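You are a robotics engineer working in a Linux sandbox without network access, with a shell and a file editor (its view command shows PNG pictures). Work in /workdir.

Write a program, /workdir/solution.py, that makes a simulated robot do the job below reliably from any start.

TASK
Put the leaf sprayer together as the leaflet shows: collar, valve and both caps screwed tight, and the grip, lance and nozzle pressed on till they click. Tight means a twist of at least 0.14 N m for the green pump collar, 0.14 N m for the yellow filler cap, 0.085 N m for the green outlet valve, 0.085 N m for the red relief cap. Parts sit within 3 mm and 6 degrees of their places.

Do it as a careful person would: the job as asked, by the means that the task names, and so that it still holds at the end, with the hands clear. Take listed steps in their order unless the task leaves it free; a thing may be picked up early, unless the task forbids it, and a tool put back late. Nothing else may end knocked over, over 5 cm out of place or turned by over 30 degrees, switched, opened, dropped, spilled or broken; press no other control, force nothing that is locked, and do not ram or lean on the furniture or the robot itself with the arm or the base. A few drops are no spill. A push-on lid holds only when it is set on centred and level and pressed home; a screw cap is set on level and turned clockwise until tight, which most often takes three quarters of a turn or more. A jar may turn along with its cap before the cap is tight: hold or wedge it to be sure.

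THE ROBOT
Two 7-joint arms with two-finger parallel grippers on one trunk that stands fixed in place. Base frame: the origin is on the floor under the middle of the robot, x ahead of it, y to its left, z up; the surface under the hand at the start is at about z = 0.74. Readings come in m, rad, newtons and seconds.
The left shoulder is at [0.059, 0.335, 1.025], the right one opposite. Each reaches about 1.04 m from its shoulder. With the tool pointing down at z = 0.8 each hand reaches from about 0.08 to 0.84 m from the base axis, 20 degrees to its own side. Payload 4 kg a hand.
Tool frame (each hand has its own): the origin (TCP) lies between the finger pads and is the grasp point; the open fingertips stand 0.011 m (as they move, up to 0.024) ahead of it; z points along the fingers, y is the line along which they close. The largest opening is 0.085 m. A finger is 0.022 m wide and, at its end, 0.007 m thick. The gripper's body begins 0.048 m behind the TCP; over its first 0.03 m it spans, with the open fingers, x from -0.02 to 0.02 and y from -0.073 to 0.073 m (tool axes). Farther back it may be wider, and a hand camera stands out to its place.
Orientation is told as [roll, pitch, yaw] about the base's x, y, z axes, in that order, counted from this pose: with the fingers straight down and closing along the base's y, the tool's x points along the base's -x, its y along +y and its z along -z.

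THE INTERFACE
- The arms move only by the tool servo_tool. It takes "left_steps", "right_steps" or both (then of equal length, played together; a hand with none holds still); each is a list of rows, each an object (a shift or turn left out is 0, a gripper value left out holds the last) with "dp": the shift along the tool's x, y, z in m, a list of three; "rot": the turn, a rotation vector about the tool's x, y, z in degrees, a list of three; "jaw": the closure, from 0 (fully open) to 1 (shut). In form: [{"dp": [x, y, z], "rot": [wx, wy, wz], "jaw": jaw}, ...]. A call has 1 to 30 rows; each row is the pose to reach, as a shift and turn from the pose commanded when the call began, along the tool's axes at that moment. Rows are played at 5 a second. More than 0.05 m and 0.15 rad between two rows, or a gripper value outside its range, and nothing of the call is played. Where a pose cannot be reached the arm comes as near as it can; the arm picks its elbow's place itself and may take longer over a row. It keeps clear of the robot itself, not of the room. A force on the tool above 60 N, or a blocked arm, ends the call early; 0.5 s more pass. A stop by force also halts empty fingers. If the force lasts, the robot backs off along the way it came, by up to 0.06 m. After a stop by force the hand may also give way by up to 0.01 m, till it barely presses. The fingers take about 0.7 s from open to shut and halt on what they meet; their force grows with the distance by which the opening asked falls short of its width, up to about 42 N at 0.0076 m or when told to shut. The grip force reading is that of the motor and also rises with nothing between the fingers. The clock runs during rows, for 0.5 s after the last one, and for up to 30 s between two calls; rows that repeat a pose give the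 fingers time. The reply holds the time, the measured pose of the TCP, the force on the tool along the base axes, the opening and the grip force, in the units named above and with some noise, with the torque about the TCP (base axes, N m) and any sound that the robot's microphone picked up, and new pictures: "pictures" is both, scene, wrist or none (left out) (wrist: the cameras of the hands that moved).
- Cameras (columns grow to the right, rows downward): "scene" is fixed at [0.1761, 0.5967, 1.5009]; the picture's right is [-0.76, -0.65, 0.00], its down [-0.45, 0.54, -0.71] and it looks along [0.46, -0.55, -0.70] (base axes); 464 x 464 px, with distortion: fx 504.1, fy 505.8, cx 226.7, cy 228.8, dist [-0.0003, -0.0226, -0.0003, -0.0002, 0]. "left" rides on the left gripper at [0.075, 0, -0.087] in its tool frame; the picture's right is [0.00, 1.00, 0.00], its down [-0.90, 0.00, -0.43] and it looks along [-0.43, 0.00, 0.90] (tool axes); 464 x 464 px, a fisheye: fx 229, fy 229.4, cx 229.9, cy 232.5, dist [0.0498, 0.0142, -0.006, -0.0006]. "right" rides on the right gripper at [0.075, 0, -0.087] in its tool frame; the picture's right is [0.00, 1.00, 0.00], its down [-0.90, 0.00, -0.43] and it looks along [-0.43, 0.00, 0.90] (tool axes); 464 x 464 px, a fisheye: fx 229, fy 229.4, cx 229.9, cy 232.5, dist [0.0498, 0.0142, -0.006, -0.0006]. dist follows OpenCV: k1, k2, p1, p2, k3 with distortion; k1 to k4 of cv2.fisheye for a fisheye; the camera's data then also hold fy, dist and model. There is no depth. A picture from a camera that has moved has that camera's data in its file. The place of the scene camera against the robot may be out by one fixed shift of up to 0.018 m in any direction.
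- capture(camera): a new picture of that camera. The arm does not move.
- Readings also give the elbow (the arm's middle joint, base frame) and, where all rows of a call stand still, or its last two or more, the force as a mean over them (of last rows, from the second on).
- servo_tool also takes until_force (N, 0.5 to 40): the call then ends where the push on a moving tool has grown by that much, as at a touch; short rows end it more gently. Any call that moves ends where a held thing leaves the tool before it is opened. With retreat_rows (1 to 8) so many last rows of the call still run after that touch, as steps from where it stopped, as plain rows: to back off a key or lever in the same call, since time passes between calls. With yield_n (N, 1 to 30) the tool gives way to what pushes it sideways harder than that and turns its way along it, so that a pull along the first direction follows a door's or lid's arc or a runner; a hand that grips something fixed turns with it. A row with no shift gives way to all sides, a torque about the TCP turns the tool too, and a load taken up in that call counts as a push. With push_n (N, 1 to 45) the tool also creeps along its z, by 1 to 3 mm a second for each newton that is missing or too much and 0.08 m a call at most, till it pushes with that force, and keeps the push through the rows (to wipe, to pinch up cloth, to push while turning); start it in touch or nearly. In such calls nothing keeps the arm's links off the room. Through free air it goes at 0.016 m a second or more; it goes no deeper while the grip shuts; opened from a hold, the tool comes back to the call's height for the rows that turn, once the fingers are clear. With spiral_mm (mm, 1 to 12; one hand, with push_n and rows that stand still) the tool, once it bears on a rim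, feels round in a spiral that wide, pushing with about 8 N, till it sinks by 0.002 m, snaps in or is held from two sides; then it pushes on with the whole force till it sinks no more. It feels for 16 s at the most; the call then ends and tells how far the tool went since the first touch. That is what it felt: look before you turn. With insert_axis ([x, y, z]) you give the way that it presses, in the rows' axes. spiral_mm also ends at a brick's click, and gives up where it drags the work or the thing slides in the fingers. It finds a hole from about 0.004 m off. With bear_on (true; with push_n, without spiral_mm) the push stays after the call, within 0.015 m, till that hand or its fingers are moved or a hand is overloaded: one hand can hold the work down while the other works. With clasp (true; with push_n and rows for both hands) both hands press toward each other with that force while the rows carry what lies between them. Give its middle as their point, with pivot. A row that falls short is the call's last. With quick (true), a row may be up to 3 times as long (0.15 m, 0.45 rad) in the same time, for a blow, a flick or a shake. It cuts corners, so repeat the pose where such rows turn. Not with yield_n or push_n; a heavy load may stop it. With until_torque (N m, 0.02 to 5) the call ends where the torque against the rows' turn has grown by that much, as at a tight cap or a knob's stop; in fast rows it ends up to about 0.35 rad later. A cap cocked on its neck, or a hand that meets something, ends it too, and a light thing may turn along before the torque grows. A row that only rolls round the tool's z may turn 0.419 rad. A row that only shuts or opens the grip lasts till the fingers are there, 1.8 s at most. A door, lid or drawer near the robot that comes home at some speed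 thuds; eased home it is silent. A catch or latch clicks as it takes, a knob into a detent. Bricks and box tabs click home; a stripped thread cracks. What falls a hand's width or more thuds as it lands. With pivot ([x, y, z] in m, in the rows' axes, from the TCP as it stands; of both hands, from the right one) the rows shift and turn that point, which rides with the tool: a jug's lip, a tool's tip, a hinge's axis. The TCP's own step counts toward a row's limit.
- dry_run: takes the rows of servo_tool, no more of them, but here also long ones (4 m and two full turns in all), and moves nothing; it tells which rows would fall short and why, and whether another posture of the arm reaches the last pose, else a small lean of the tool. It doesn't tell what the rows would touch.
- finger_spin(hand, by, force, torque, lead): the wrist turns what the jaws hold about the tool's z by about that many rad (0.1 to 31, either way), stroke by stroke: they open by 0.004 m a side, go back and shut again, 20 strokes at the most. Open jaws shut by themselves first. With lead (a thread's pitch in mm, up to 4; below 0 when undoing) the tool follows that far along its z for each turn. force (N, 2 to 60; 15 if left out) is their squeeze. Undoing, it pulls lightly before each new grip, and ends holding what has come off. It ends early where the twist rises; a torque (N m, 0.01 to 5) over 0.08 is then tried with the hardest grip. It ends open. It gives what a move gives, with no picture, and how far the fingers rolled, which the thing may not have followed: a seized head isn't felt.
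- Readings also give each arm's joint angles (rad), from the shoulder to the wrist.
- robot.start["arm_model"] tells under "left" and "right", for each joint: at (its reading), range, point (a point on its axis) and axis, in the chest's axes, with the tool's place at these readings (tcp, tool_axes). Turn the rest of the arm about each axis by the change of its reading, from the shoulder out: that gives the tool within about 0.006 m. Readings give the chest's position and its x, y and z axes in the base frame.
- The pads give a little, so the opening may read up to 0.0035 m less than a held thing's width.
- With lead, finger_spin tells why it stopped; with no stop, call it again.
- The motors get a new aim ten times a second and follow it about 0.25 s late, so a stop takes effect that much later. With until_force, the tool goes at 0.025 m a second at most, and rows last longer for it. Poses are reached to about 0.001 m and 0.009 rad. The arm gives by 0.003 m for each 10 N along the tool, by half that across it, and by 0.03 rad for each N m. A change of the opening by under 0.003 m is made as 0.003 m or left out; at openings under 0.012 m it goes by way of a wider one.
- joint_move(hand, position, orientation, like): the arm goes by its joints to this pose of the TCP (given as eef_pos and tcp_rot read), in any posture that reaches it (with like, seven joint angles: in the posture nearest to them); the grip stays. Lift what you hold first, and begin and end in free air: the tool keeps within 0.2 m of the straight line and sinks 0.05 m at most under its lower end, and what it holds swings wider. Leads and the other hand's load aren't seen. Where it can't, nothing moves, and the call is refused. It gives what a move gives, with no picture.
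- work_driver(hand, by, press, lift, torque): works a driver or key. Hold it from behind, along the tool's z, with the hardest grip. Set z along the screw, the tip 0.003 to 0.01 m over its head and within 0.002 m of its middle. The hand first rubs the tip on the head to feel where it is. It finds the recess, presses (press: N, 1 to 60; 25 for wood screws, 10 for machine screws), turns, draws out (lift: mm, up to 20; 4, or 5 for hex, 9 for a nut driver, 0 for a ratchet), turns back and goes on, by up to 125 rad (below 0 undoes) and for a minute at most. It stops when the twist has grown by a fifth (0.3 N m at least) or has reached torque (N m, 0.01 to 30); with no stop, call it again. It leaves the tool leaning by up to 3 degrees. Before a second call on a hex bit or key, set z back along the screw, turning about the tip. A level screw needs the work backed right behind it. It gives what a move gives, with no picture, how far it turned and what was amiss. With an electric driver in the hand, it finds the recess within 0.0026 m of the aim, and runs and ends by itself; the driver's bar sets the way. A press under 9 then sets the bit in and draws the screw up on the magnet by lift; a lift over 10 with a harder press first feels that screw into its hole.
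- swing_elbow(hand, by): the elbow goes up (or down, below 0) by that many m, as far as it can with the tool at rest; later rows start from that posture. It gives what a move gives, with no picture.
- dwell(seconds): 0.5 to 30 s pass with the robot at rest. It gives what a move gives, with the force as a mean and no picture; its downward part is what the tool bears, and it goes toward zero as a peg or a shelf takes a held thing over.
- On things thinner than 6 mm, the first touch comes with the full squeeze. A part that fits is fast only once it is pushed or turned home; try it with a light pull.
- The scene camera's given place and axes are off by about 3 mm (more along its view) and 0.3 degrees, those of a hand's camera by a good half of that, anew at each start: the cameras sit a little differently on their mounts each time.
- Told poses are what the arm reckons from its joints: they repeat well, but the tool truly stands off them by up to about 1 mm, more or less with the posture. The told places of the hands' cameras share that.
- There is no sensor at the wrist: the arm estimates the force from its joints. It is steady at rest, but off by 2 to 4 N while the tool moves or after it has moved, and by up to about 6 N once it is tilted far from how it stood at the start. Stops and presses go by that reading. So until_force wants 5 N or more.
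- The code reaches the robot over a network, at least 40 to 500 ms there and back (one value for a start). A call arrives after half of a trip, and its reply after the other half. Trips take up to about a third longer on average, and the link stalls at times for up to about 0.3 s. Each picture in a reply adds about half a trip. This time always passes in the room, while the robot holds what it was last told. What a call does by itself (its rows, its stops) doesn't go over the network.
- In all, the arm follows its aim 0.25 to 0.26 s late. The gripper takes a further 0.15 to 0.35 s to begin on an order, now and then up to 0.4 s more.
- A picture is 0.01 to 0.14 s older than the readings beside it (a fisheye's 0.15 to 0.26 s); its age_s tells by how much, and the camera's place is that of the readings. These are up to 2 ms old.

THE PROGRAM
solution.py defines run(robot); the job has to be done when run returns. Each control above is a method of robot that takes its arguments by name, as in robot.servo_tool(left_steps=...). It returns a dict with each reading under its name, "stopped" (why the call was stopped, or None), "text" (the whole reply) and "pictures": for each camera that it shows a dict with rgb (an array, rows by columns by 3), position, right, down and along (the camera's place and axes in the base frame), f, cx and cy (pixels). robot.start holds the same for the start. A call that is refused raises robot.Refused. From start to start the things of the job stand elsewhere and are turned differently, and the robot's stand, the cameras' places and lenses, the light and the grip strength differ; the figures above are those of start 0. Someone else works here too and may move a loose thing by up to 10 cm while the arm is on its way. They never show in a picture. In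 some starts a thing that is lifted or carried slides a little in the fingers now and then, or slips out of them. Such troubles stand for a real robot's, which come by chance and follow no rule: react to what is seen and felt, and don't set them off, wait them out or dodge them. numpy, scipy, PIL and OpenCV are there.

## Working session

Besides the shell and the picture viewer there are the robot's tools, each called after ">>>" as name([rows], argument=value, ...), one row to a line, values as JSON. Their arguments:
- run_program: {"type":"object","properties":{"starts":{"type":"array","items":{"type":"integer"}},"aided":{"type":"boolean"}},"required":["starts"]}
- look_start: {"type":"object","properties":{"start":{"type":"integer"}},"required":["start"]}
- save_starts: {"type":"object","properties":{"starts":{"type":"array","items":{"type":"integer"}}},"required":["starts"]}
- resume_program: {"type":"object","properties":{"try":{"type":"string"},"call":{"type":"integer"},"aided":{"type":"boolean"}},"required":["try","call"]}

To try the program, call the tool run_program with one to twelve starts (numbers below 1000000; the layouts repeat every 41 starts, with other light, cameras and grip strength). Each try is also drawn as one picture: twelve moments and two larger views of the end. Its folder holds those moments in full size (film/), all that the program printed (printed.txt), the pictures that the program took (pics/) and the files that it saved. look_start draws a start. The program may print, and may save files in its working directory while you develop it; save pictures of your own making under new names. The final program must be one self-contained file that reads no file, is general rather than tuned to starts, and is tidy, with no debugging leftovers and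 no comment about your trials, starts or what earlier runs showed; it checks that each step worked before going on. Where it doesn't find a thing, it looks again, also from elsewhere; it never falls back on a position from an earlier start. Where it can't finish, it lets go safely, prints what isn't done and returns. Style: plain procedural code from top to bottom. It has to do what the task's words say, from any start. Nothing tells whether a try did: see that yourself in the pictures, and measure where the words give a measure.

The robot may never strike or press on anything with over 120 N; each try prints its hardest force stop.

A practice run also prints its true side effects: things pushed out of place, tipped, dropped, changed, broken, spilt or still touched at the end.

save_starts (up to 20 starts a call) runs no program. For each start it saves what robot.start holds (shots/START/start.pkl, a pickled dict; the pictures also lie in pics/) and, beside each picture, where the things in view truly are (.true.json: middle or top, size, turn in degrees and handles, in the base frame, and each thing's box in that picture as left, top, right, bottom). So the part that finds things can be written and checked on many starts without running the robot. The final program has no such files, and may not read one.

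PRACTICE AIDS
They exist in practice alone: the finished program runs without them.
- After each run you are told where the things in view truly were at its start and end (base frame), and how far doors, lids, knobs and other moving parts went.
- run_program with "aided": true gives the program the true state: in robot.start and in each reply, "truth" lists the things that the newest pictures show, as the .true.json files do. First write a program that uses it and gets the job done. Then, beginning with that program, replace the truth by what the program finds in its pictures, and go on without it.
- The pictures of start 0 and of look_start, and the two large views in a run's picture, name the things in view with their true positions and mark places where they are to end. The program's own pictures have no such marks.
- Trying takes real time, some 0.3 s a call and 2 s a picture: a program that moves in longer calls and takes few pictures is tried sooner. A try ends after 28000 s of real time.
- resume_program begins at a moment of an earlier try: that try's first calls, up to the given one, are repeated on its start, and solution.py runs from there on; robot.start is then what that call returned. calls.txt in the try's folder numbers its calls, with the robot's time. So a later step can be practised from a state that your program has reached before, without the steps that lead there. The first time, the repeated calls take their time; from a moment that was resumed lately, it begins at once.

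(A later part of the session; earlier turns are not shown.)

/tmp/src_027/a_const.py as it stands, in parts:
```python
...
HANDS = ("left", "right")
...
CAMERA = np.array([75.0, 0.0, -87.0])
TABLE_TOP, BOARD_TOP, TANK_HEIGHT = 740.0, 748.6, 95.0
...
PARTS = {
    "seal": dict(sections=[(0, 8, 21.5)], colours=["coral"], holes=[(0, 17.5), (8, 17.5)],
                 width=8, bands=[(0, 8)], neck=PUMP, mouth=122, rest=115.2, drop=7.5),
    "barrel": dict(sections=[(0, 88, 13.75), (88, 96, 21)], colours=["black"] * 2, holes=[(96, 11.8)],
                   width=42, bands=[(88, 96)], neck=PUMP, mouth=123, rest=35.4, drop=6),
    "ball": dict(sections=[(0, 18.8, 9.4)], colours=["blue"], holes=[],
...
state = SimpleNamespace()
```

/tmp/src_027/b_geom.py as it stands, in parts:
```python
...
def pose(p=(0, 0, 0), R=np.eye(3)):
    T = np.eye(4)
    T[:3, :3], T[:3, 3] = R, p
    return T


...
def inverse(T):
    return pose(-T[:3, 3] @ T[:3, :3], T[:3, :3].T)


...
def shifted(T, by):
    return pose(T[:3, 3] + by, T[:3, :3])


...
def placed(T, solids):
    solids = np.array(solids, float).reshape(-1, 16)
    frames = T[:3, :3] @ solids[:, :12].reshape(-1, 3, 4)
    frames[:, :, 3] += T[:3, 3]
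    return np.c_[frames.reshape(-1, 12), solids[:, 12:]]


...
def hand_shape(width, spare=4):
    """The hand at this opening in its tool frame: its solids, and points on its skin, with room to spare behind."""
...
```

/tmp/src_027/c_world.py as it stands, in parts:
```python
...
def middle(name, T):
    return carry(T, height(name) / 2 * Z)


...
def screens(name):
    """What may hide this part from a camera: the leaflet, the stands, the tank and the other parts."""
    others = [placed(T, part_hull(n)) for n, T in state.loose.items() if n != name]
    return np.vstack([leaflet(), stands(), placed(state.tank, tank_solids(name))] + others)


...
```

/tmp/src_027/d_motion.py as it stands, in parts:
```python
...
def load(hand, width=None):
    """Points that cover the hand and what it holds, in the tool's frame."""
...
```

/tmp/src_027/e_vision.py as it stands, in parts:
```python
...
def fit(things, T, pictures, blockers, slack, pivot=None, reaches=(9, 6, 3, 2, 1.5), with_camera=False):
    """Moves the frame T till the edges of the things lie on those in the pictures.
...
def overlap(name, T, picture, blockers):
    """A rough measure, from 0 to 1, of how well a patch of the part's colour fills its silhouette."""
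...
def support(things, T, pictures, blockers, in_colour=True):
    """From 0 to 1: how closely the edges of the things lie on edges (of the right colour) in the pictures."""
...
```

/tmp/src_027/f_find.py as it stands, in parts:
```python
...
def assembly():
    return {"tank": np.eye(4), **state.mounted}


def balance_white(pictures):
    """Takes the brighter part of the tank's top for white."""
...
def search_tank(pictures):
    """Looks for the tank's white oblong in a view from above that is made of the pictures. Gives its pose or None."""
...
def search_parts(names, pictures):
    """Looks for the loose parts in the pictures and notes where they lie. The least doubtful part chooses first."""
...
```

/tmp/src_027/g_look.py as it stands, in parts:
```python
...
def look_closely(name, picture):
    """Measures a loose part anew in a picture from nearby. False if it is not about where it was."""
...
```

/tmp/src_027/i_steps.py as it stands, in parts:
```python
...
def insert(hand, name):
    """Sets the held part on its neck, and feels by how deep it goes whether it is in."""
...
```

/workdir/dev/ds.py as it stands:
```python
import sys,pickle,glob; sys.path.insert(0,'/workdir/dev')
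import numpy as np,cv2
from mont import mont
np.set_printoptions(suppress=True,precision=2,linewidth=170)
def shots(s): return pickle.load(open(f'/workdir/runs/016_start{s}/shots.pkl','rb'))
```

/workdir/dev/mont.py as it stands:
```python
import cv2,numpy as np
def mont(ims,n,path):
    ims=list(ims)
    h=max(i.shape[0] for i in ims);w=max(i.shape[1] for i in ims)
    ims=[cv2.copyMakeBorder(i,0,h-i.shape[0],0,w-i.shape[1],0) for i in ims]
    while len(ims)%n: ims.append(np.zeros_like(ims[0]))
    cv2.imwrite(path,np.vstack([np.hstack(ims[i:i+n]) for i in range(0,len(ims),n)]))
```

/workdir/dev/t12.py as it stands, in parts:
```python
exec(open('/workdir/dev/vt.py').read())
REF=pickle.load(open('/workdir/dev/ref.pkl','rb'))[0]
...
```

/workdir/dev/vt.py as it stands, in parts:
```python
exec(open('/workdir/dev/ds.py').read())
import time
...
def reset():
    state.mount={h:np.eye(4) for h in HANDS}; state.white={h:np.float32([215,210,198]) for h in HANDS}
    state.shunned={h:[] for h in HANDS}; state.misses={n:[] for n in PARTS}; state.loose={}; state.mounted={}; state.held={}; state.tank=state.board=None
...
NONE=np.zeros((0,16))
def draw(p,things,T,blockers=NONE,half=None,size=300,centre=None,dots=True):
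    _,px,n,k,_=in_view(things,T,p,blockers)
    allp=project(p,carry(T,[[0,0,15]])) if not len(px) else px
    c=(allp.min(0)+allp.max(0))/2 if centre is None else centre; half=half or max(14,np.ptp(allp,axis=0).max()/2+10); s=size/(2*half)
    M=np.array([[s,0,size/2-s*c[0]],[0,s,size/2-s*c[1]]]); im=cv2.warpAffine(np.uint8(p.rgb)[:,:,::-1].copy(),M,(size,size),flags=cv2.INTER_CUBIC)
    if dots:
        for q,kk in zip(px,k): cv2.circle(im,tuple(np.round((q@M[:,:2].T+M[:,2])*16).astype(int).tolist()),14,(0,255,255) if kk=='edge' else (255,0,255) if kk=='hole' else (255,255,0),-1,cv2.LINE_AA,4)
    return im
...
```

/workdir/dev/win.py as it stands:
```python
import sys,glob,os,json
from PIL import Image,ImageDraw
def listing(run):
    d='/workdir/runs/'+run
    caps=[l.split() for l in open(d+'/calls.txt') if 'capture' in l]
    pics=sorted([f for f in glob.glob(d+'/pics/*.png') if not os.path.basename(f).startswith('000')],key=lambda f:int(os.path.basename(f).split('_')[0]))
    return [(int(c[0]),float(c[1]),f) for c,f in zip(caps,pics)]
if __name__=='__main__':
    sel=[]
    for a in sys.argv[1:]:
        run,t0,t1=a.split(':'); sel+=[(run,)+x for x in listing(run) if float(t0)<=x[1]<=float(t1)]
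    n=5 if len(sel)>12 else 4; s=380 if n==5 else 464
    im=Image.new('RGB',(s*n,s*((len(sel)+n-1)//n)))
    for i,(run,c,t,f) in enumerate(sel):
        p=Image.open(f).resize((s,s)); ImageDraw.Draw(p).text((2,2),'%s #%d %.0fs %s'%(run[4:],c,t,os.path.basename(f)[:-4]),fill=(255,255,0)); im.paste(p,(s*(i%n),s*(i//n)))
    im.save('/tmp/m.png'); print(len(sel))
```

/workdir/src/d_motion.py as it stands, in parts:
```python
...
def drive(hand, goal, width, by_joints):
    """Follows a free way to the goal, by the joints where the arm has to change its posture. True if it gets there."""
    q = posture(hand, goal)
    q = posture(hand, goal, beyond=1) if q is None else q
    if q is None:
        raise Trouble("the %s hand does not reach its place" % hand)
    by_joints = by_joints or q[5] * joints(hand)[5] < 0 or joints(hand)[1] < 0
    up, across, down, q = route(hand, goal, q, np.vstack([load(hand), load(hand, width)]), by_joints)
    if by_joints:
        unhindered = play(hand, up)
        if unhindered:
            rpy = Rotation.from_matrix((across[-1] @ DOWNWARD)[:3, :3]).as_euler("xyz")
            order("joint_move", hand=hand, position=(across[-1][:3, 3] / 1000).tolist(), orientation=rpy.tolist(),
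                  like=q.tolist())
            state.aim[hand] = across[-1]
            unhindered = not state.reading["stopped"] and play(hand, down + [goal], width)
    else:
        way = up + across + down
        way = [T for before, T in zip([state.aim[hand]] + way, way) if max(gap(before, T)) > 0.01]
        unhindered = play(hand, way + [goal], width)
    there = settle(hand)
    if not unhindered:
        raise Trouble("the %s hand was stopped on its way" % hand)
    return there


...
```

View /tmp/m1.png

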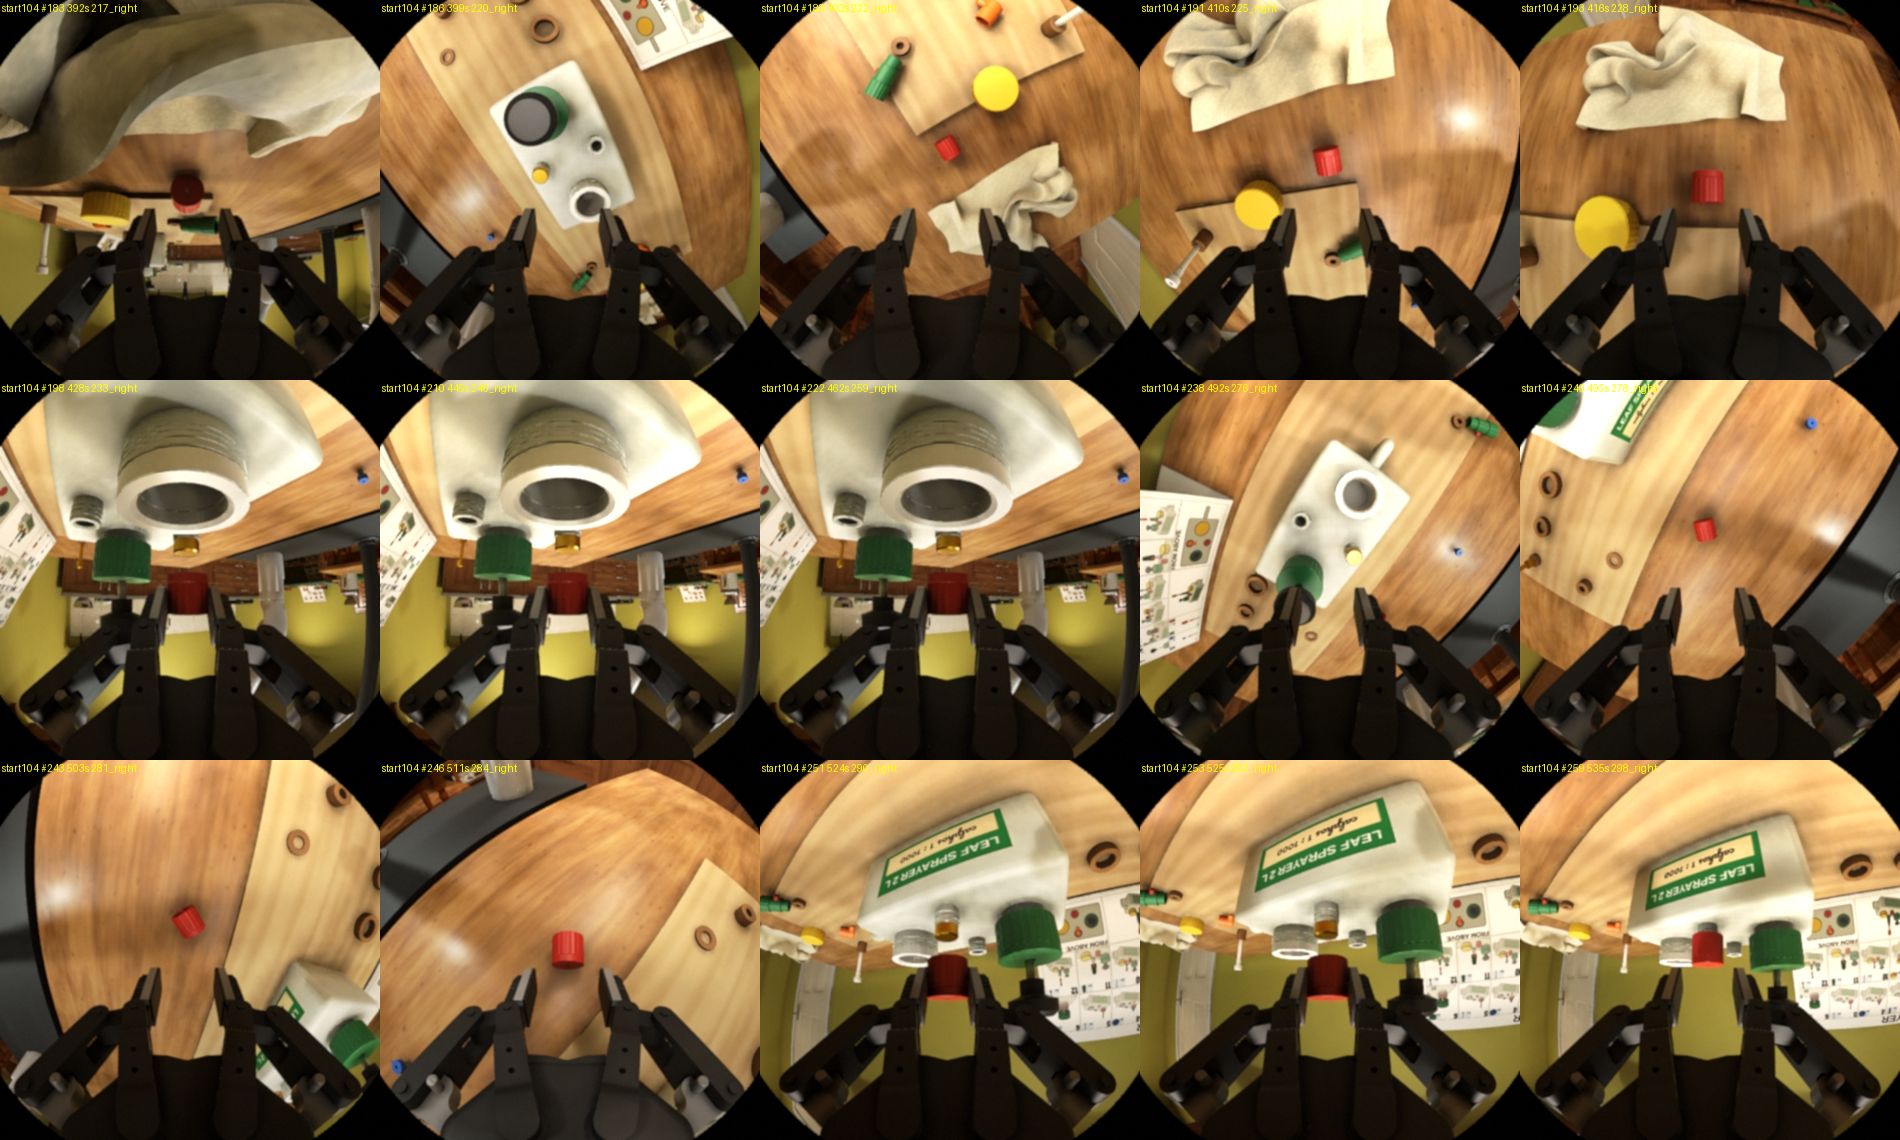

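View /tmp/m.png

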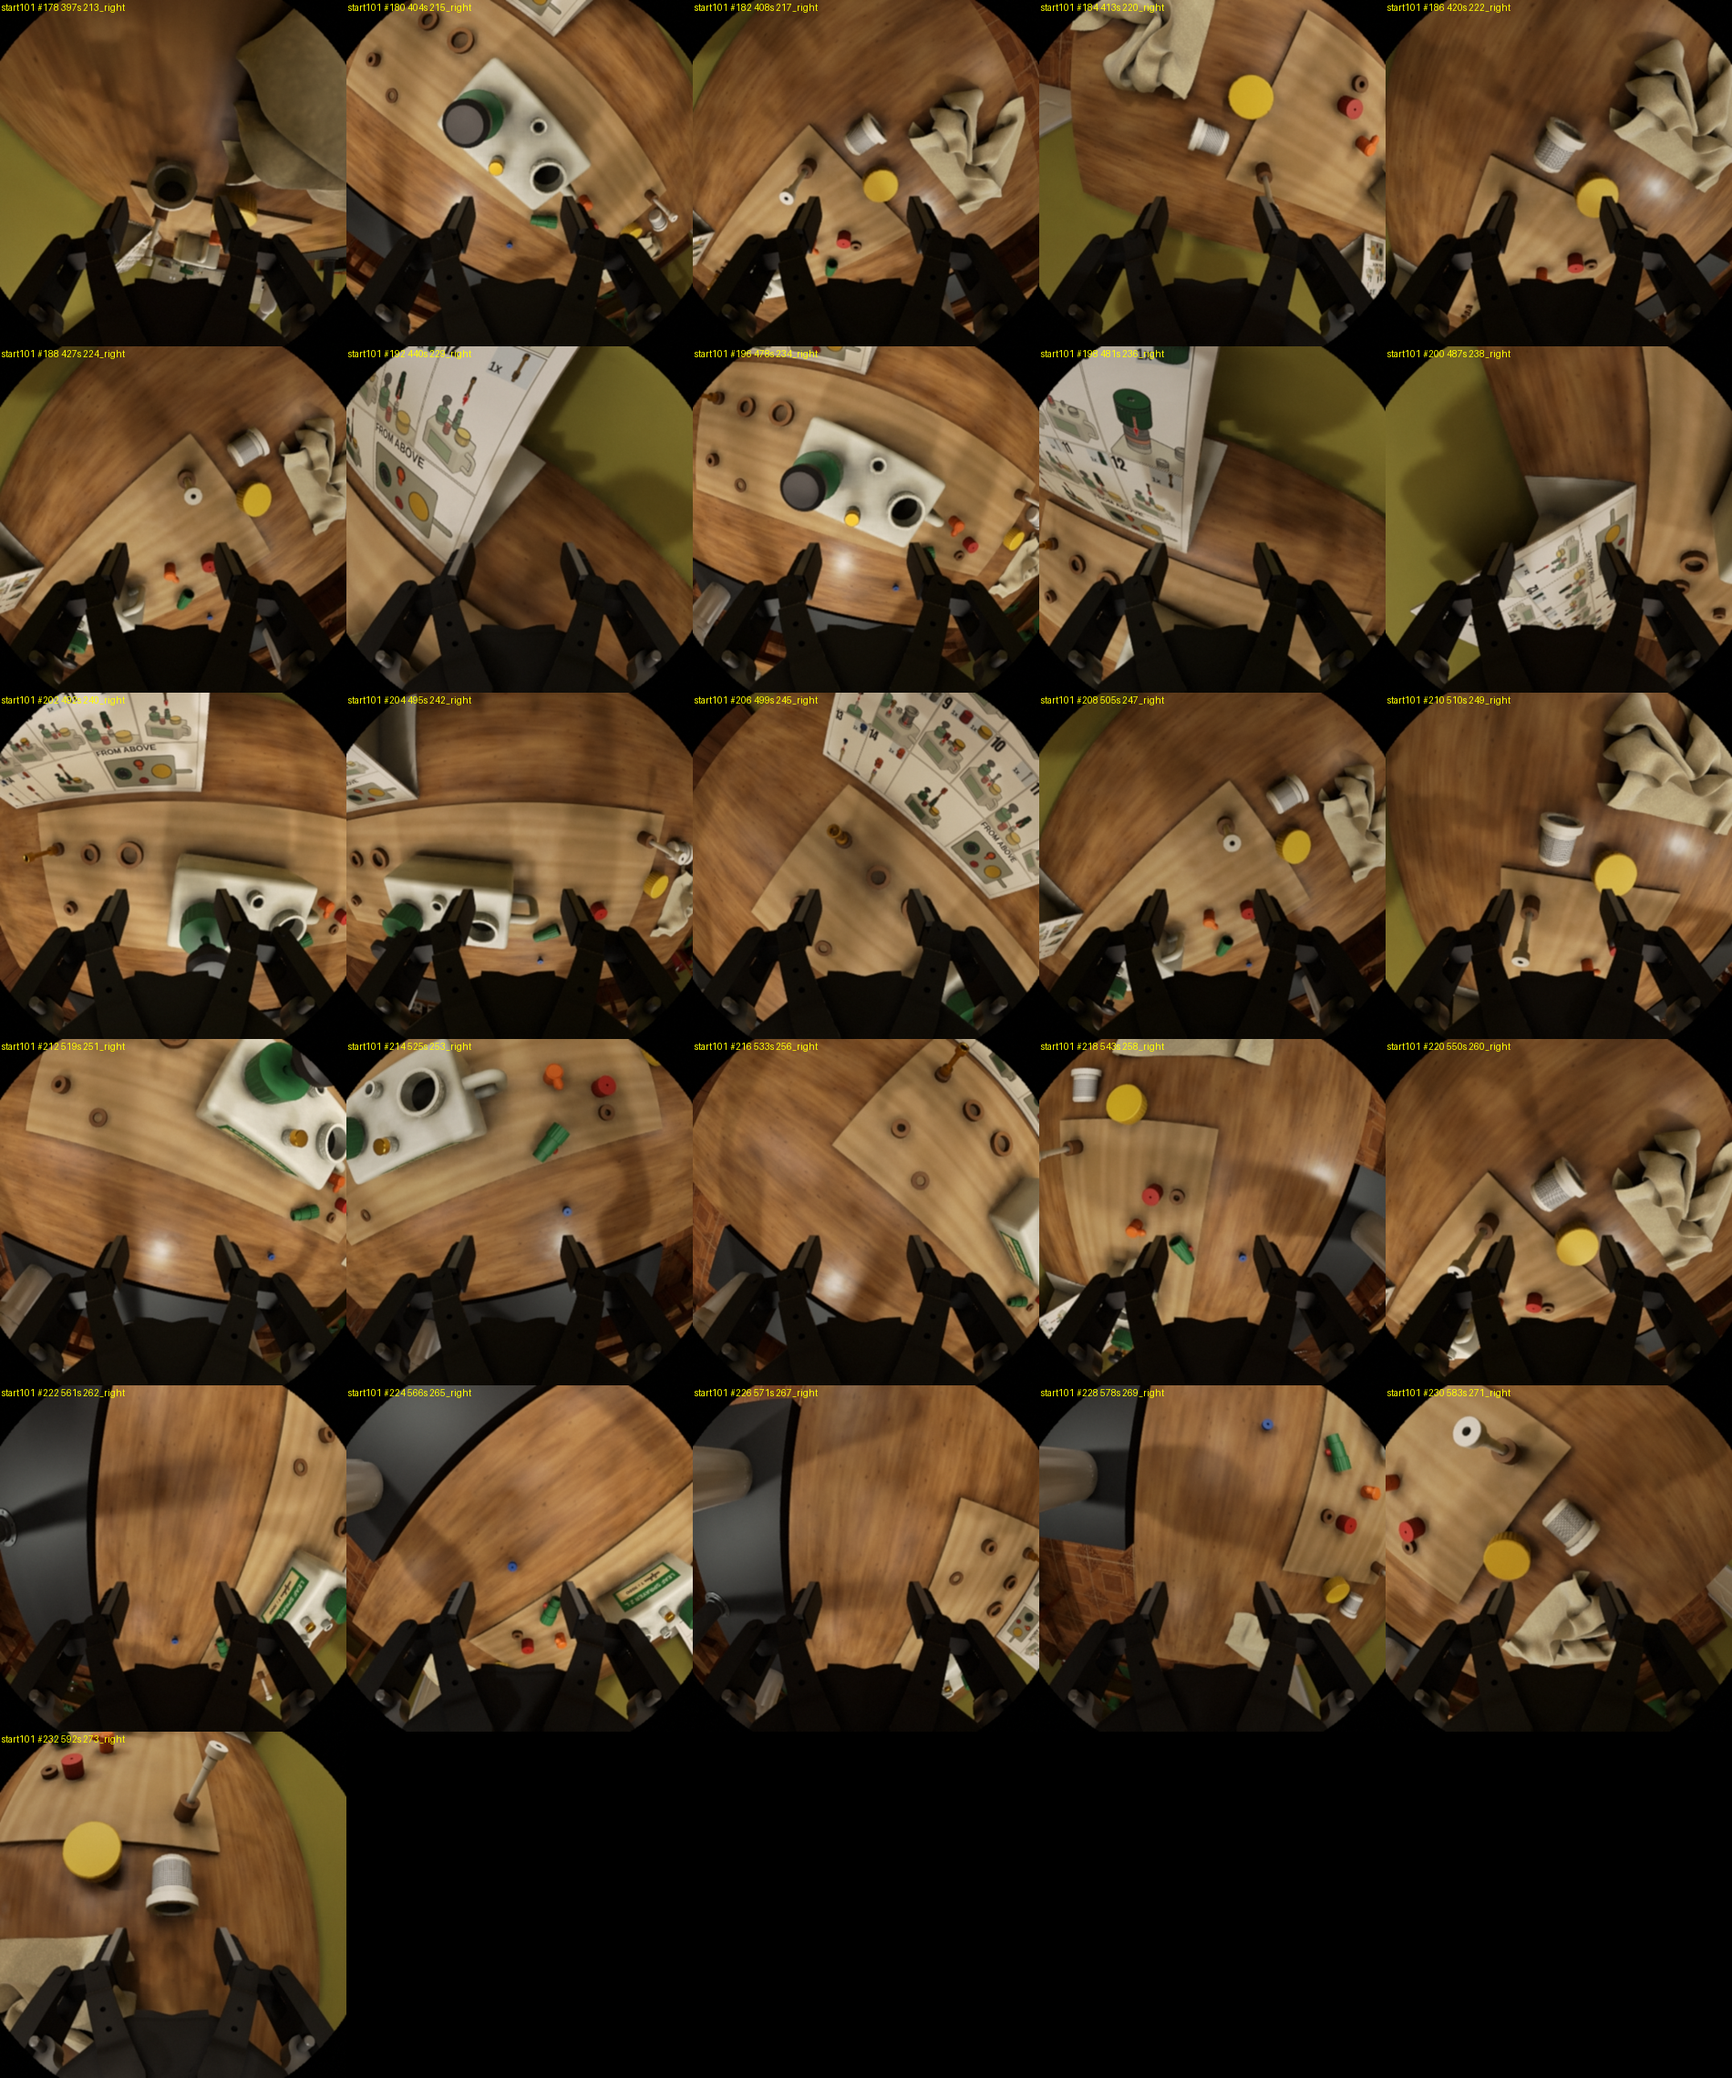

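```bash
cd /workdir; grep -c look_closely runs/02[0-6]_start*/log.txt | awk -F: '{s+=$2} END{print s}'; for d in runs/02[0-6]_start*; do awk -v d=$(basename $d) '/=== MOUNT/{s=$4" "$5} /picture/{p=$3} /look_closely False/{print d, s, "pic",p, $0}' $d/log.txt 2>/dev/null; done | cut -c1-170
```

```text
1095
020_start13 grip call pic 51  307.3  look_closely False sup 0.36 err [-0.7  4.   0.9] tilt 53/3 cpu 0.3
020_start13 strainer call pic 61  389.9  look_closely False sup 0.30 err [  7.7 -13.9   2.6] tilt 90/83 cpu 0.1
020_start13 valve call pic 114  703.4  look_closely False sup 0.13 err [54.5 19.   3.5] tilt 83/95 cpu 0.2
020_start13 valve call pic 119  745.1  look_closely False sup 0.33 err [-1.9  2.3  1.1] tilt 95/95 cpu 0.1
020_start32 collar call pic 38  298.2  look_closely False sup 0.03 err [  1.3 -97.9   3.2] tilt 13/0 cpu 0.1
020_start34 collar call pic 42  239.6  look_closely False sup 0.09 err [-46.5 -65.8   4.3] tilt 11/0 cpu 0.1
020_start5 poppet call pic 59  401.4  look_closely False sup 0.05 err [-6.8 74.9  5.6] tilt 0/77 cpu 0.1
021_start11 collar call pic 34  233.4  look_closely False sup 0.05 err [-20.9 -46.    5.9] tilt 18/0 cpu 0.1
021_start21 grip call pic 58  386.9  look_closely False sup 0.13 err [ -4.9 -94.9   0.1] tilt 0/0 cpu 0.2
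021_start21 poppet call pic 66  457.1  look_closely False sup 0.32 err [ 7.4 -0.7  9.7] tilt 165/46 cpu 0.1
021_start21 poppet call pic 69  489.1  look_closely False sup 0.29 err [5.9 0.3 9.6] tilt 180/46 cpu 0.1
021_start21 poppet call pic 72  516.2  look_closely False sup 0.22 err [ 2.6 -0.2  9.6] tilt 171/46 cpu 0.1
021_start21 poppet call pic 75  532.9  look_closely False sup 0.05 err [  61.  -429.8    4.1] tilt 78/46 cpu 0.1
021_start21 poppet call pic 78  573.5  look_closely False sup 0.41 err [ 183.4 -165.4  100.6] tilt 102/46 cpu 0.1
021_start24 yellow cap pic 100  717.6  look_closely False sup 0.04 err [70.7 28.3  2.8] tilt 9/0 cpu 0.2
021_start28 grip call pic 56  360.2  look_closely False sup 0.08 err [75.8 52.9  0.1] tilt 0/0 cpu 0.1
021_start4 poppet call pic 58  395.8  look_closely False sup 0.05 err [21.  88.1  6. ] tilt 0/77 cpu 0.2
022_start14 seal call pic 17   88.2  look_closely False sup 0.06 err [48.1 62.5  4.6] tilt 14/0 cpu 0.3
022_start21 filter call pic 132  918.3  look_closely False sup 0.05 err [48.1 57.1  2.5] tilt 0/74 cpu 0.3
022_start21 filter call pic 136  942.5  look_closely False sup 0.26 err [-2.5 -4.7  2.5] tilt 180/74 cpu 0.2
022_start28 collar call pic 31  184.1  look_closely False sup 0.12 err [10.1 28.9  0.1] tilt 0/0 cpu 0.2
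022_start30 red cap pic 65  459.3  look_closely False sup 0.03 err [-13.1 -78.2  -0. ] tilt 0/0 cpu 0.2
022_start35 filter call pic 138  959.3  look_closely False sup 0.12 err [-65.1  63.9   0.1] tilt 0/0 cpu 0.1
022_start38 seal call pic 17   81.0  look_closely False sup 0.06 err [-19.6 -52.1  -0.4] tilt 0/0 cpu 0.3
023_start46 filter call pic 140  844.1  look_closely False sup 0.03 err [-19.2  60.5   2.1] tilt 0/74 cpu 0.2
023_start47 collar call pic 31  213.9  look_closely False sup 0.04 err [-18.7  52.    0.1] tilt 0/0 cpu 0.2
023_start49 seal call pic 19   91.5  look_closely False sup 0.11 err [ -9.2 -24.6  -3.4] tilt 1/0 cpu 0.3
025_start48 strainer call pic 67  375.0  look_closely False sup 0.04 err [-32.  -66.   -0.4] tilt 0/0 cpu 0.3
026_start70 dip tube pic 118  834.1  look_closely False sup 0.14 err [0.2 4.6 0.9] tilt 0/0 cpu 0.1
026_start75 filter call pic 136  868.6  look_closely False sup 0.26 err [-0.2  3.5  2.1] tilt 180/74 cpu 0.2
026_start76 red cap pic 61  470.6  look_closely False sup 0.04 err [-71.3 -53.9  -0. ] tilt 0/0 cpu 0.1
```

```bash
cd /workdir; export OMP_NUM_THREADS=1 OPENBLAS_NUM_THREADS=1; cat > dev/off.py <<'E'
exec(open('/workdir/dev/vt.py').read())
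import sys,json; sys.path.insert(0,'/workdir/dev')
from win import listing
from PIL import Image
CAM=pose(CAMERA,np.array([[0,1,0],[-.9,0,-.43],[-.43,0,.9]]).T/np.array([1,np.hypot(.9,.43),np.hypot(.9,.43)]))
def pic(f,width=85):
    d=json.load(open(f[:-3]+'json')); d['rgb']=np.array(Image.open(f).convert('RGB')); hand=f.split('_')[-1][:-4]
    axes=np.array([d['right'],d['down'],d['along']]); told=pose(np.multiply(d['position'],1000),axes.T); tool=told@inverse(CAM)
    return SimpleNamespace(hand=hand,rgb=np.float32(d['rgb']),told=told,focal=np.array([d['f'],d['fy']]),centre=np.array([d['cx'],d['cy']]),lens=np.r_[d['dist'][::-1],1],hands=placed(tool,hand_shape(width)[0]),tool=tool)
def replay(run):
    reset(); Ls=listing(run); first=[pic('/workdir/runs/%s/pics/000_%s.png'%(run,h)) for h in HANDS]
    for p in first: state.white[p.hand]=np.float32([1.04,1,.93])*np.percentile(p.rgb[...,0],97)
    P=[pic(f) for c,t,f in Ls if t<75]
    state.tank=search_tank(first)
    if state.tank is None: state.tank=search_tank(P[:1])
    state.board=state.tank
    for h in ('right','left'):
        V=[p for p in P if p.hand==h][-7:][:3]
        state.tank=fit(assembly(),state.tank,V,NONE,[8,8,.5,.1,.1,5]); balance_white(V)
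        state.tank=state.board=fit(assembly(),shifted(state.tank,(BOARD_TOP-state.tank[2,3])*Z),V,NONE,[6,6,.05,.05,.05,4],reaches=(6,4,3,2,1.5,1.5),with_camera=True)
    state.album=P; search_parts(list(PARTS),P)
    return {c:f for c,t,f in Ls}
E
cat > /tmp/t2.py <<'E'
exec(open('/workdir/dev/off.py').read())
from mont import mont
ims=[]
for run,name,c,w in (('027_start101','strainer',178,66),('027_start104','red cap',183,46)):
    F=replay(run); p=pic(F[c],w); T=state.loose[name].copy(); th={name:np.eye(4)}; B=screens(name)
    print(run,T[:3,3],T[:3,2])
    ims.append(draw(p,th,T,B,size=400))
    r=look_closely(name,p); U=state.loose[name]
    V=fit(th,T,[p],B,[1.5,1.5,.1,.3,.3,3],pose(middle(name,T)),(3,2,1.5))
    print(r,[ (round(support(th,W,[p],B),2),round(support(th,W,[p],B,False),2),round(overlap(name,W,p,B),2)) for W in (T,U,V)])
    ims.append(draw(p,th,V,B,size=400,dots=False))
mont(ims,4,'/tmp/m.png')
E
python3 /tmp/t2.py
```

```text
027_start101 [ 690.25 -478.91  759.69] [-0.05 -0.99  0.12]
False [(np.float64(0.37), np.float64(0.43), np.float64(0.34)), (np.float64(0.37), np.float64(0.43), np.float64(0.34)), (np.float64(0.32), np.float64(0.41), np.float64(0.28))]
027_start104 [ 490.12 -423.38  754.76] [ 0.03 -1.   -0.  ]
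True [(np.float64(0.25), np.float64(0.41), np.float64(0.64)), (np.float64(0.27), np.float64(0.42), np.float64(0.65)), (np.float64(0.27), np.float64(0.42), np.float64(0.65))]
```

View /tmp/m.png

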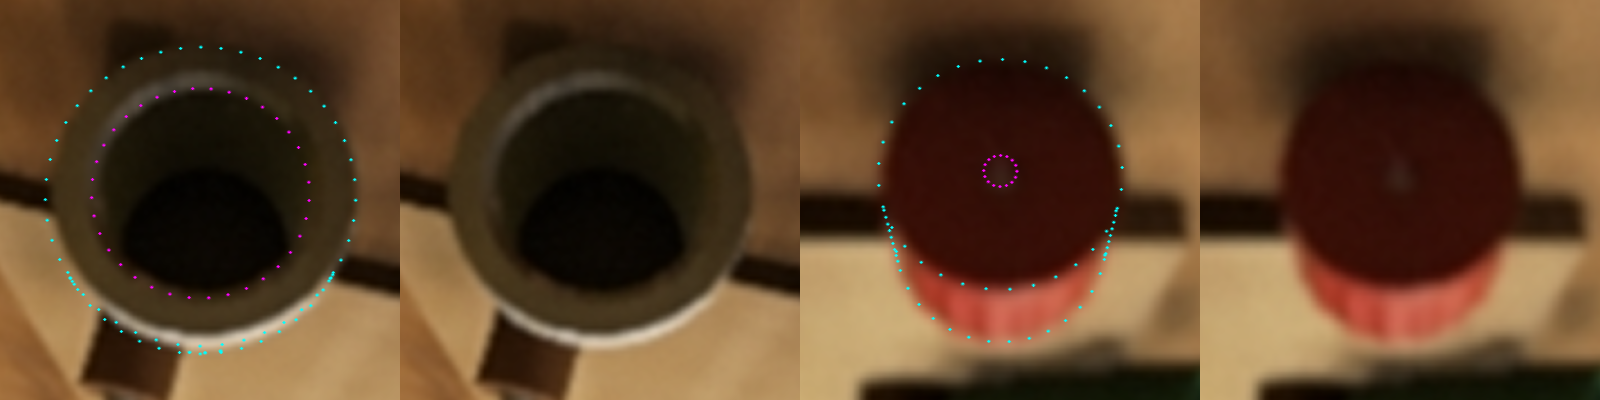

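```bash
cd /workdir; python3 - <<'E'
import sys; sys.path.insert(0,'/workdir/dev')
from win import listing
import json
for r,a,b in (('027_start112',850,1000),):
  print(r)
  for c,t,f in listing(r):
    if a<t<b:
        d=json.load(open(f[:-3]+'json')); print(c,t,f[-9:-4],[round(x*1000) for x in d['position']],end=' | ')
  print()
E
python3 dev/win.py 027_start109:90:136
```

```text
027_start112
392 857.2 right [469, -323, 901] | 398 871.5 right [642, 83, 1061] | 400 875.1 right [452, -150, 1018] | 404 884.9 right [451, -263, 958] | 407 898.5 _left [430, -331, 894] | 412 913.0 _left [567, -49, 1019] | 414 919.3 _left [641, 84, 1059] | 416 925.7 _left [567, -50, 1020] | 420 933.2 _left [540, -86, 987] | 422 940.3 _left [588, 98, 1052] | 427 950.9 _left [705, 62, 1012] | 429 957.6 _left [631, -37, 1011] | 431 963.9 _left [558, 41, 1010] | 437 979.9 _left [588, 98, 1011] | 442 988.8 _left [704, 61, 1010] | 444 995.6 _left [630, -37, 1009] | 
7
```

View /tmp/m.png

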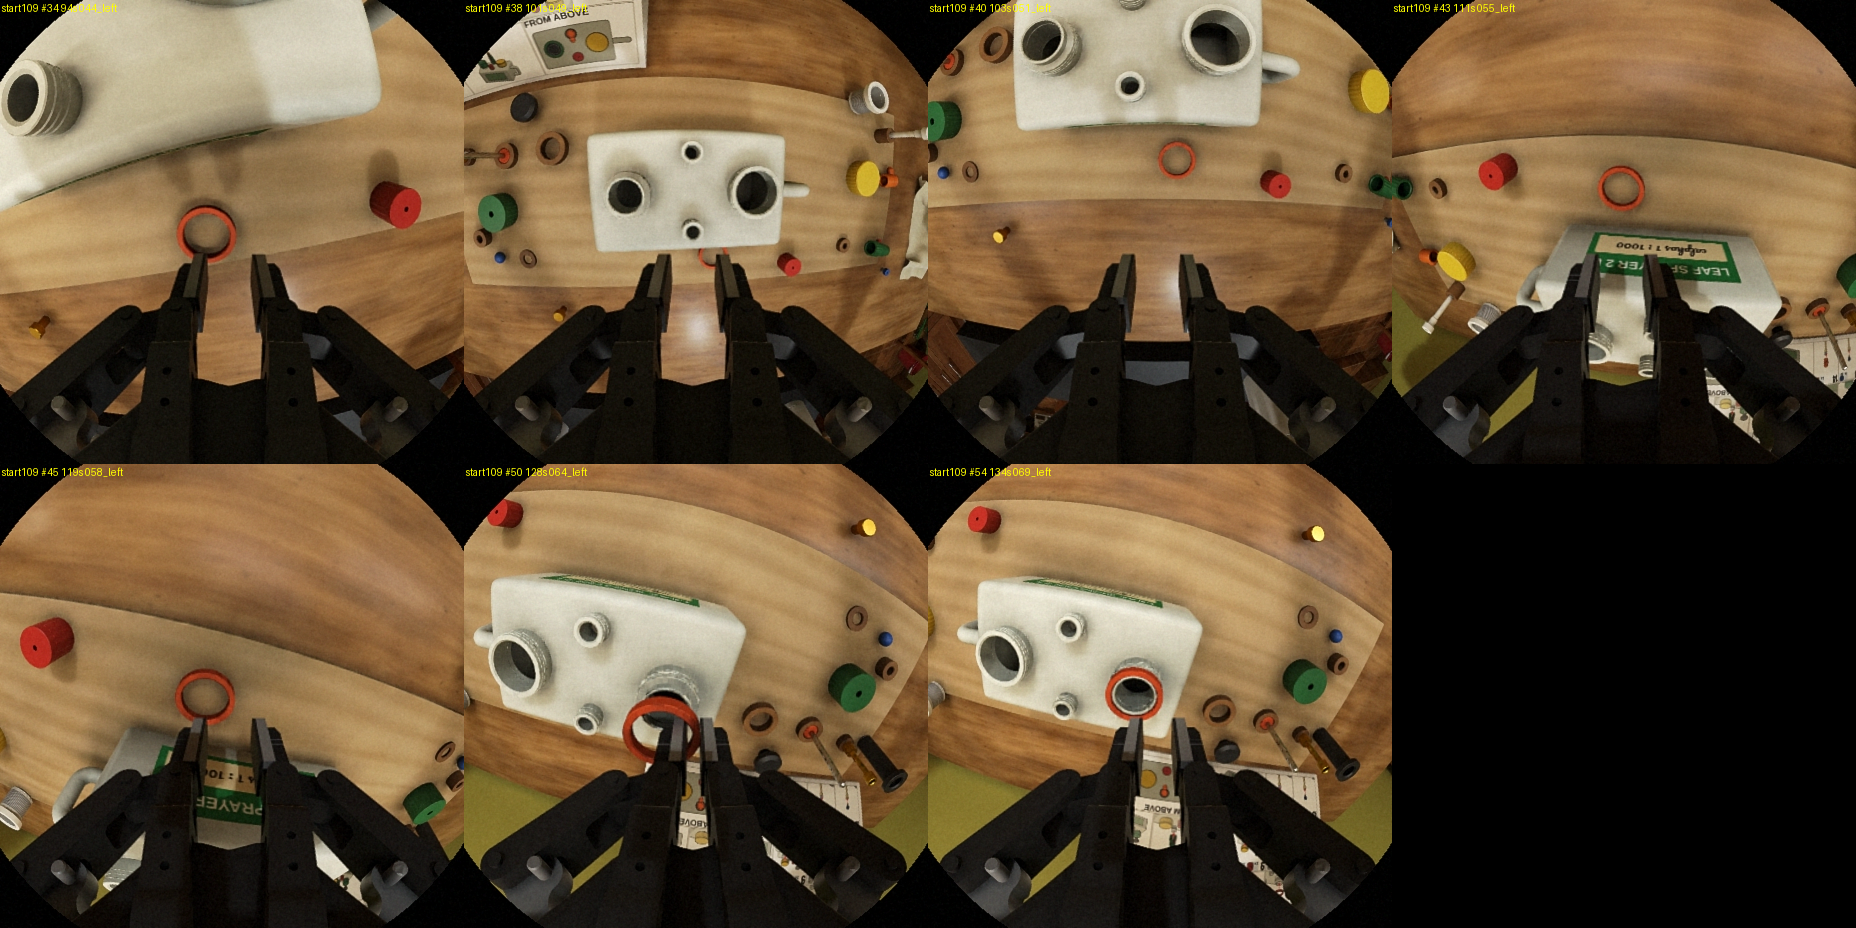

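```bash
cd /workdir; python3 dev/win.py 027_start112:850:935
```

```text
9
```

View /tmp/m.png

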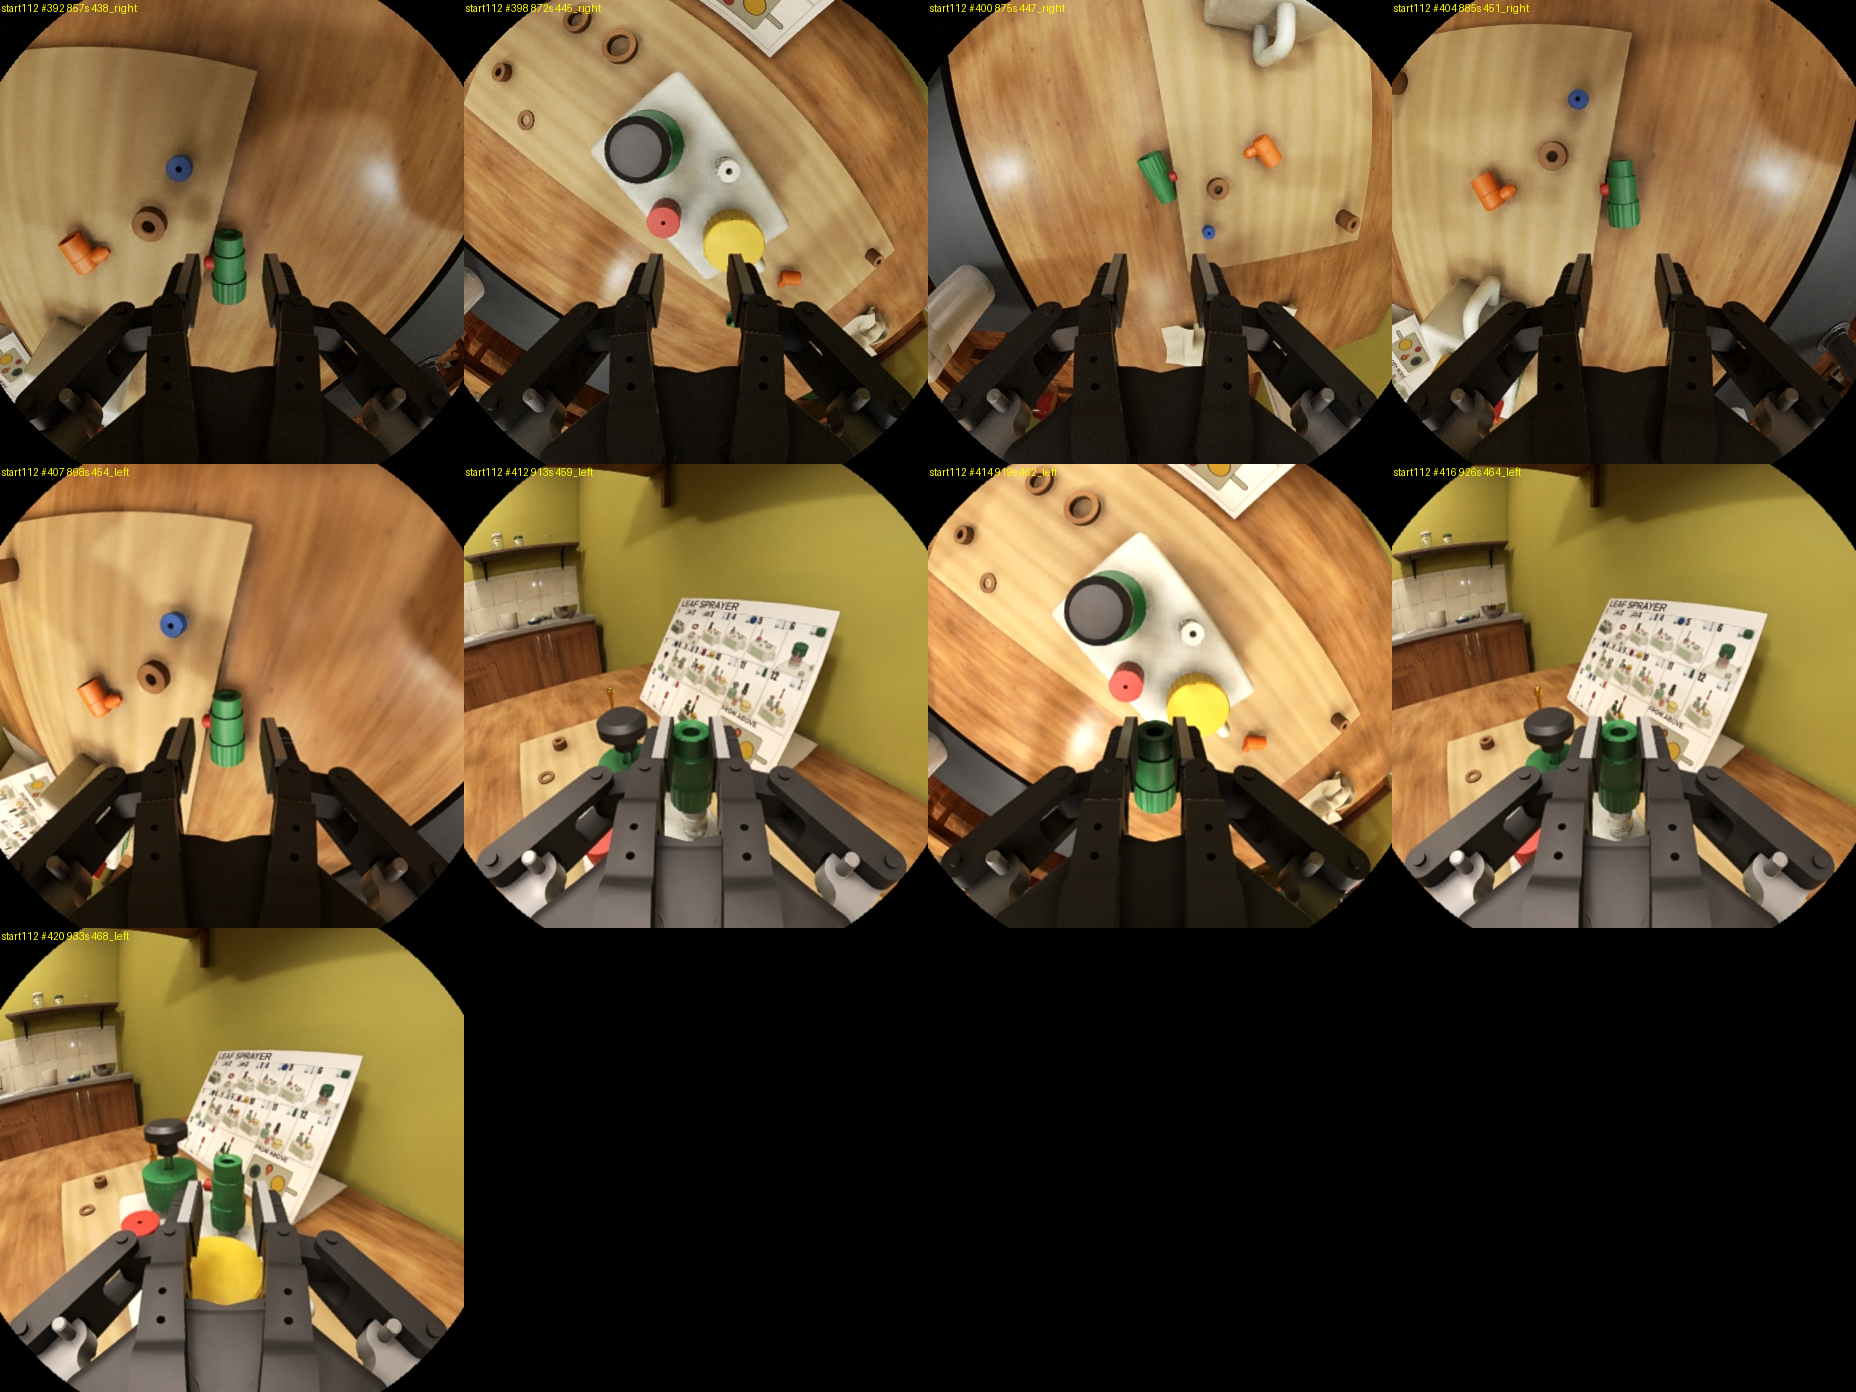

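```bash
cd /workdir; cat > dev/ends.py <<'E'
import sys,glob,json,cv2,numpy as np
sys.path.insert(0,'/workdir/dev')
from mont import mont
ims=[]
for d in sorted(glob.glob('/workdir/runs/'+sys.argv[1])):
    f=sorted(glob.glob(d+'/film/*.png'))[-1]; im=cv2.imread(f); c=json.load(open(d+'/pics/000_scene.json'))
    R=np.array([c['right'],c['down'],c['along']]); p=R@(np.array([.61,.05,.9])-c['position']); u,v=c['cx']+c['f']*p[0]/p[2],c['cy']+c['f']*p[1]/p[2]
    s=im.shape[0]/464; h=75*s*.95/p[2]*c['f']/504; k=460/(2*h)
    o=cv2.warpAffine(im,np.array([[k,0,230-k*u*s],[0,k,230-k*v*s]]),(460,460),flags=cv2.INTER_CUBIC)
    cv2.putText(o,d.split('/')[-1],(3,16),0,.6,(255,255,255),1); ims.append(o)
mont(ims,4,'/tmp/m.png')
E
python3 dev/ends.py '027_*'
```

```text
(no output)
```

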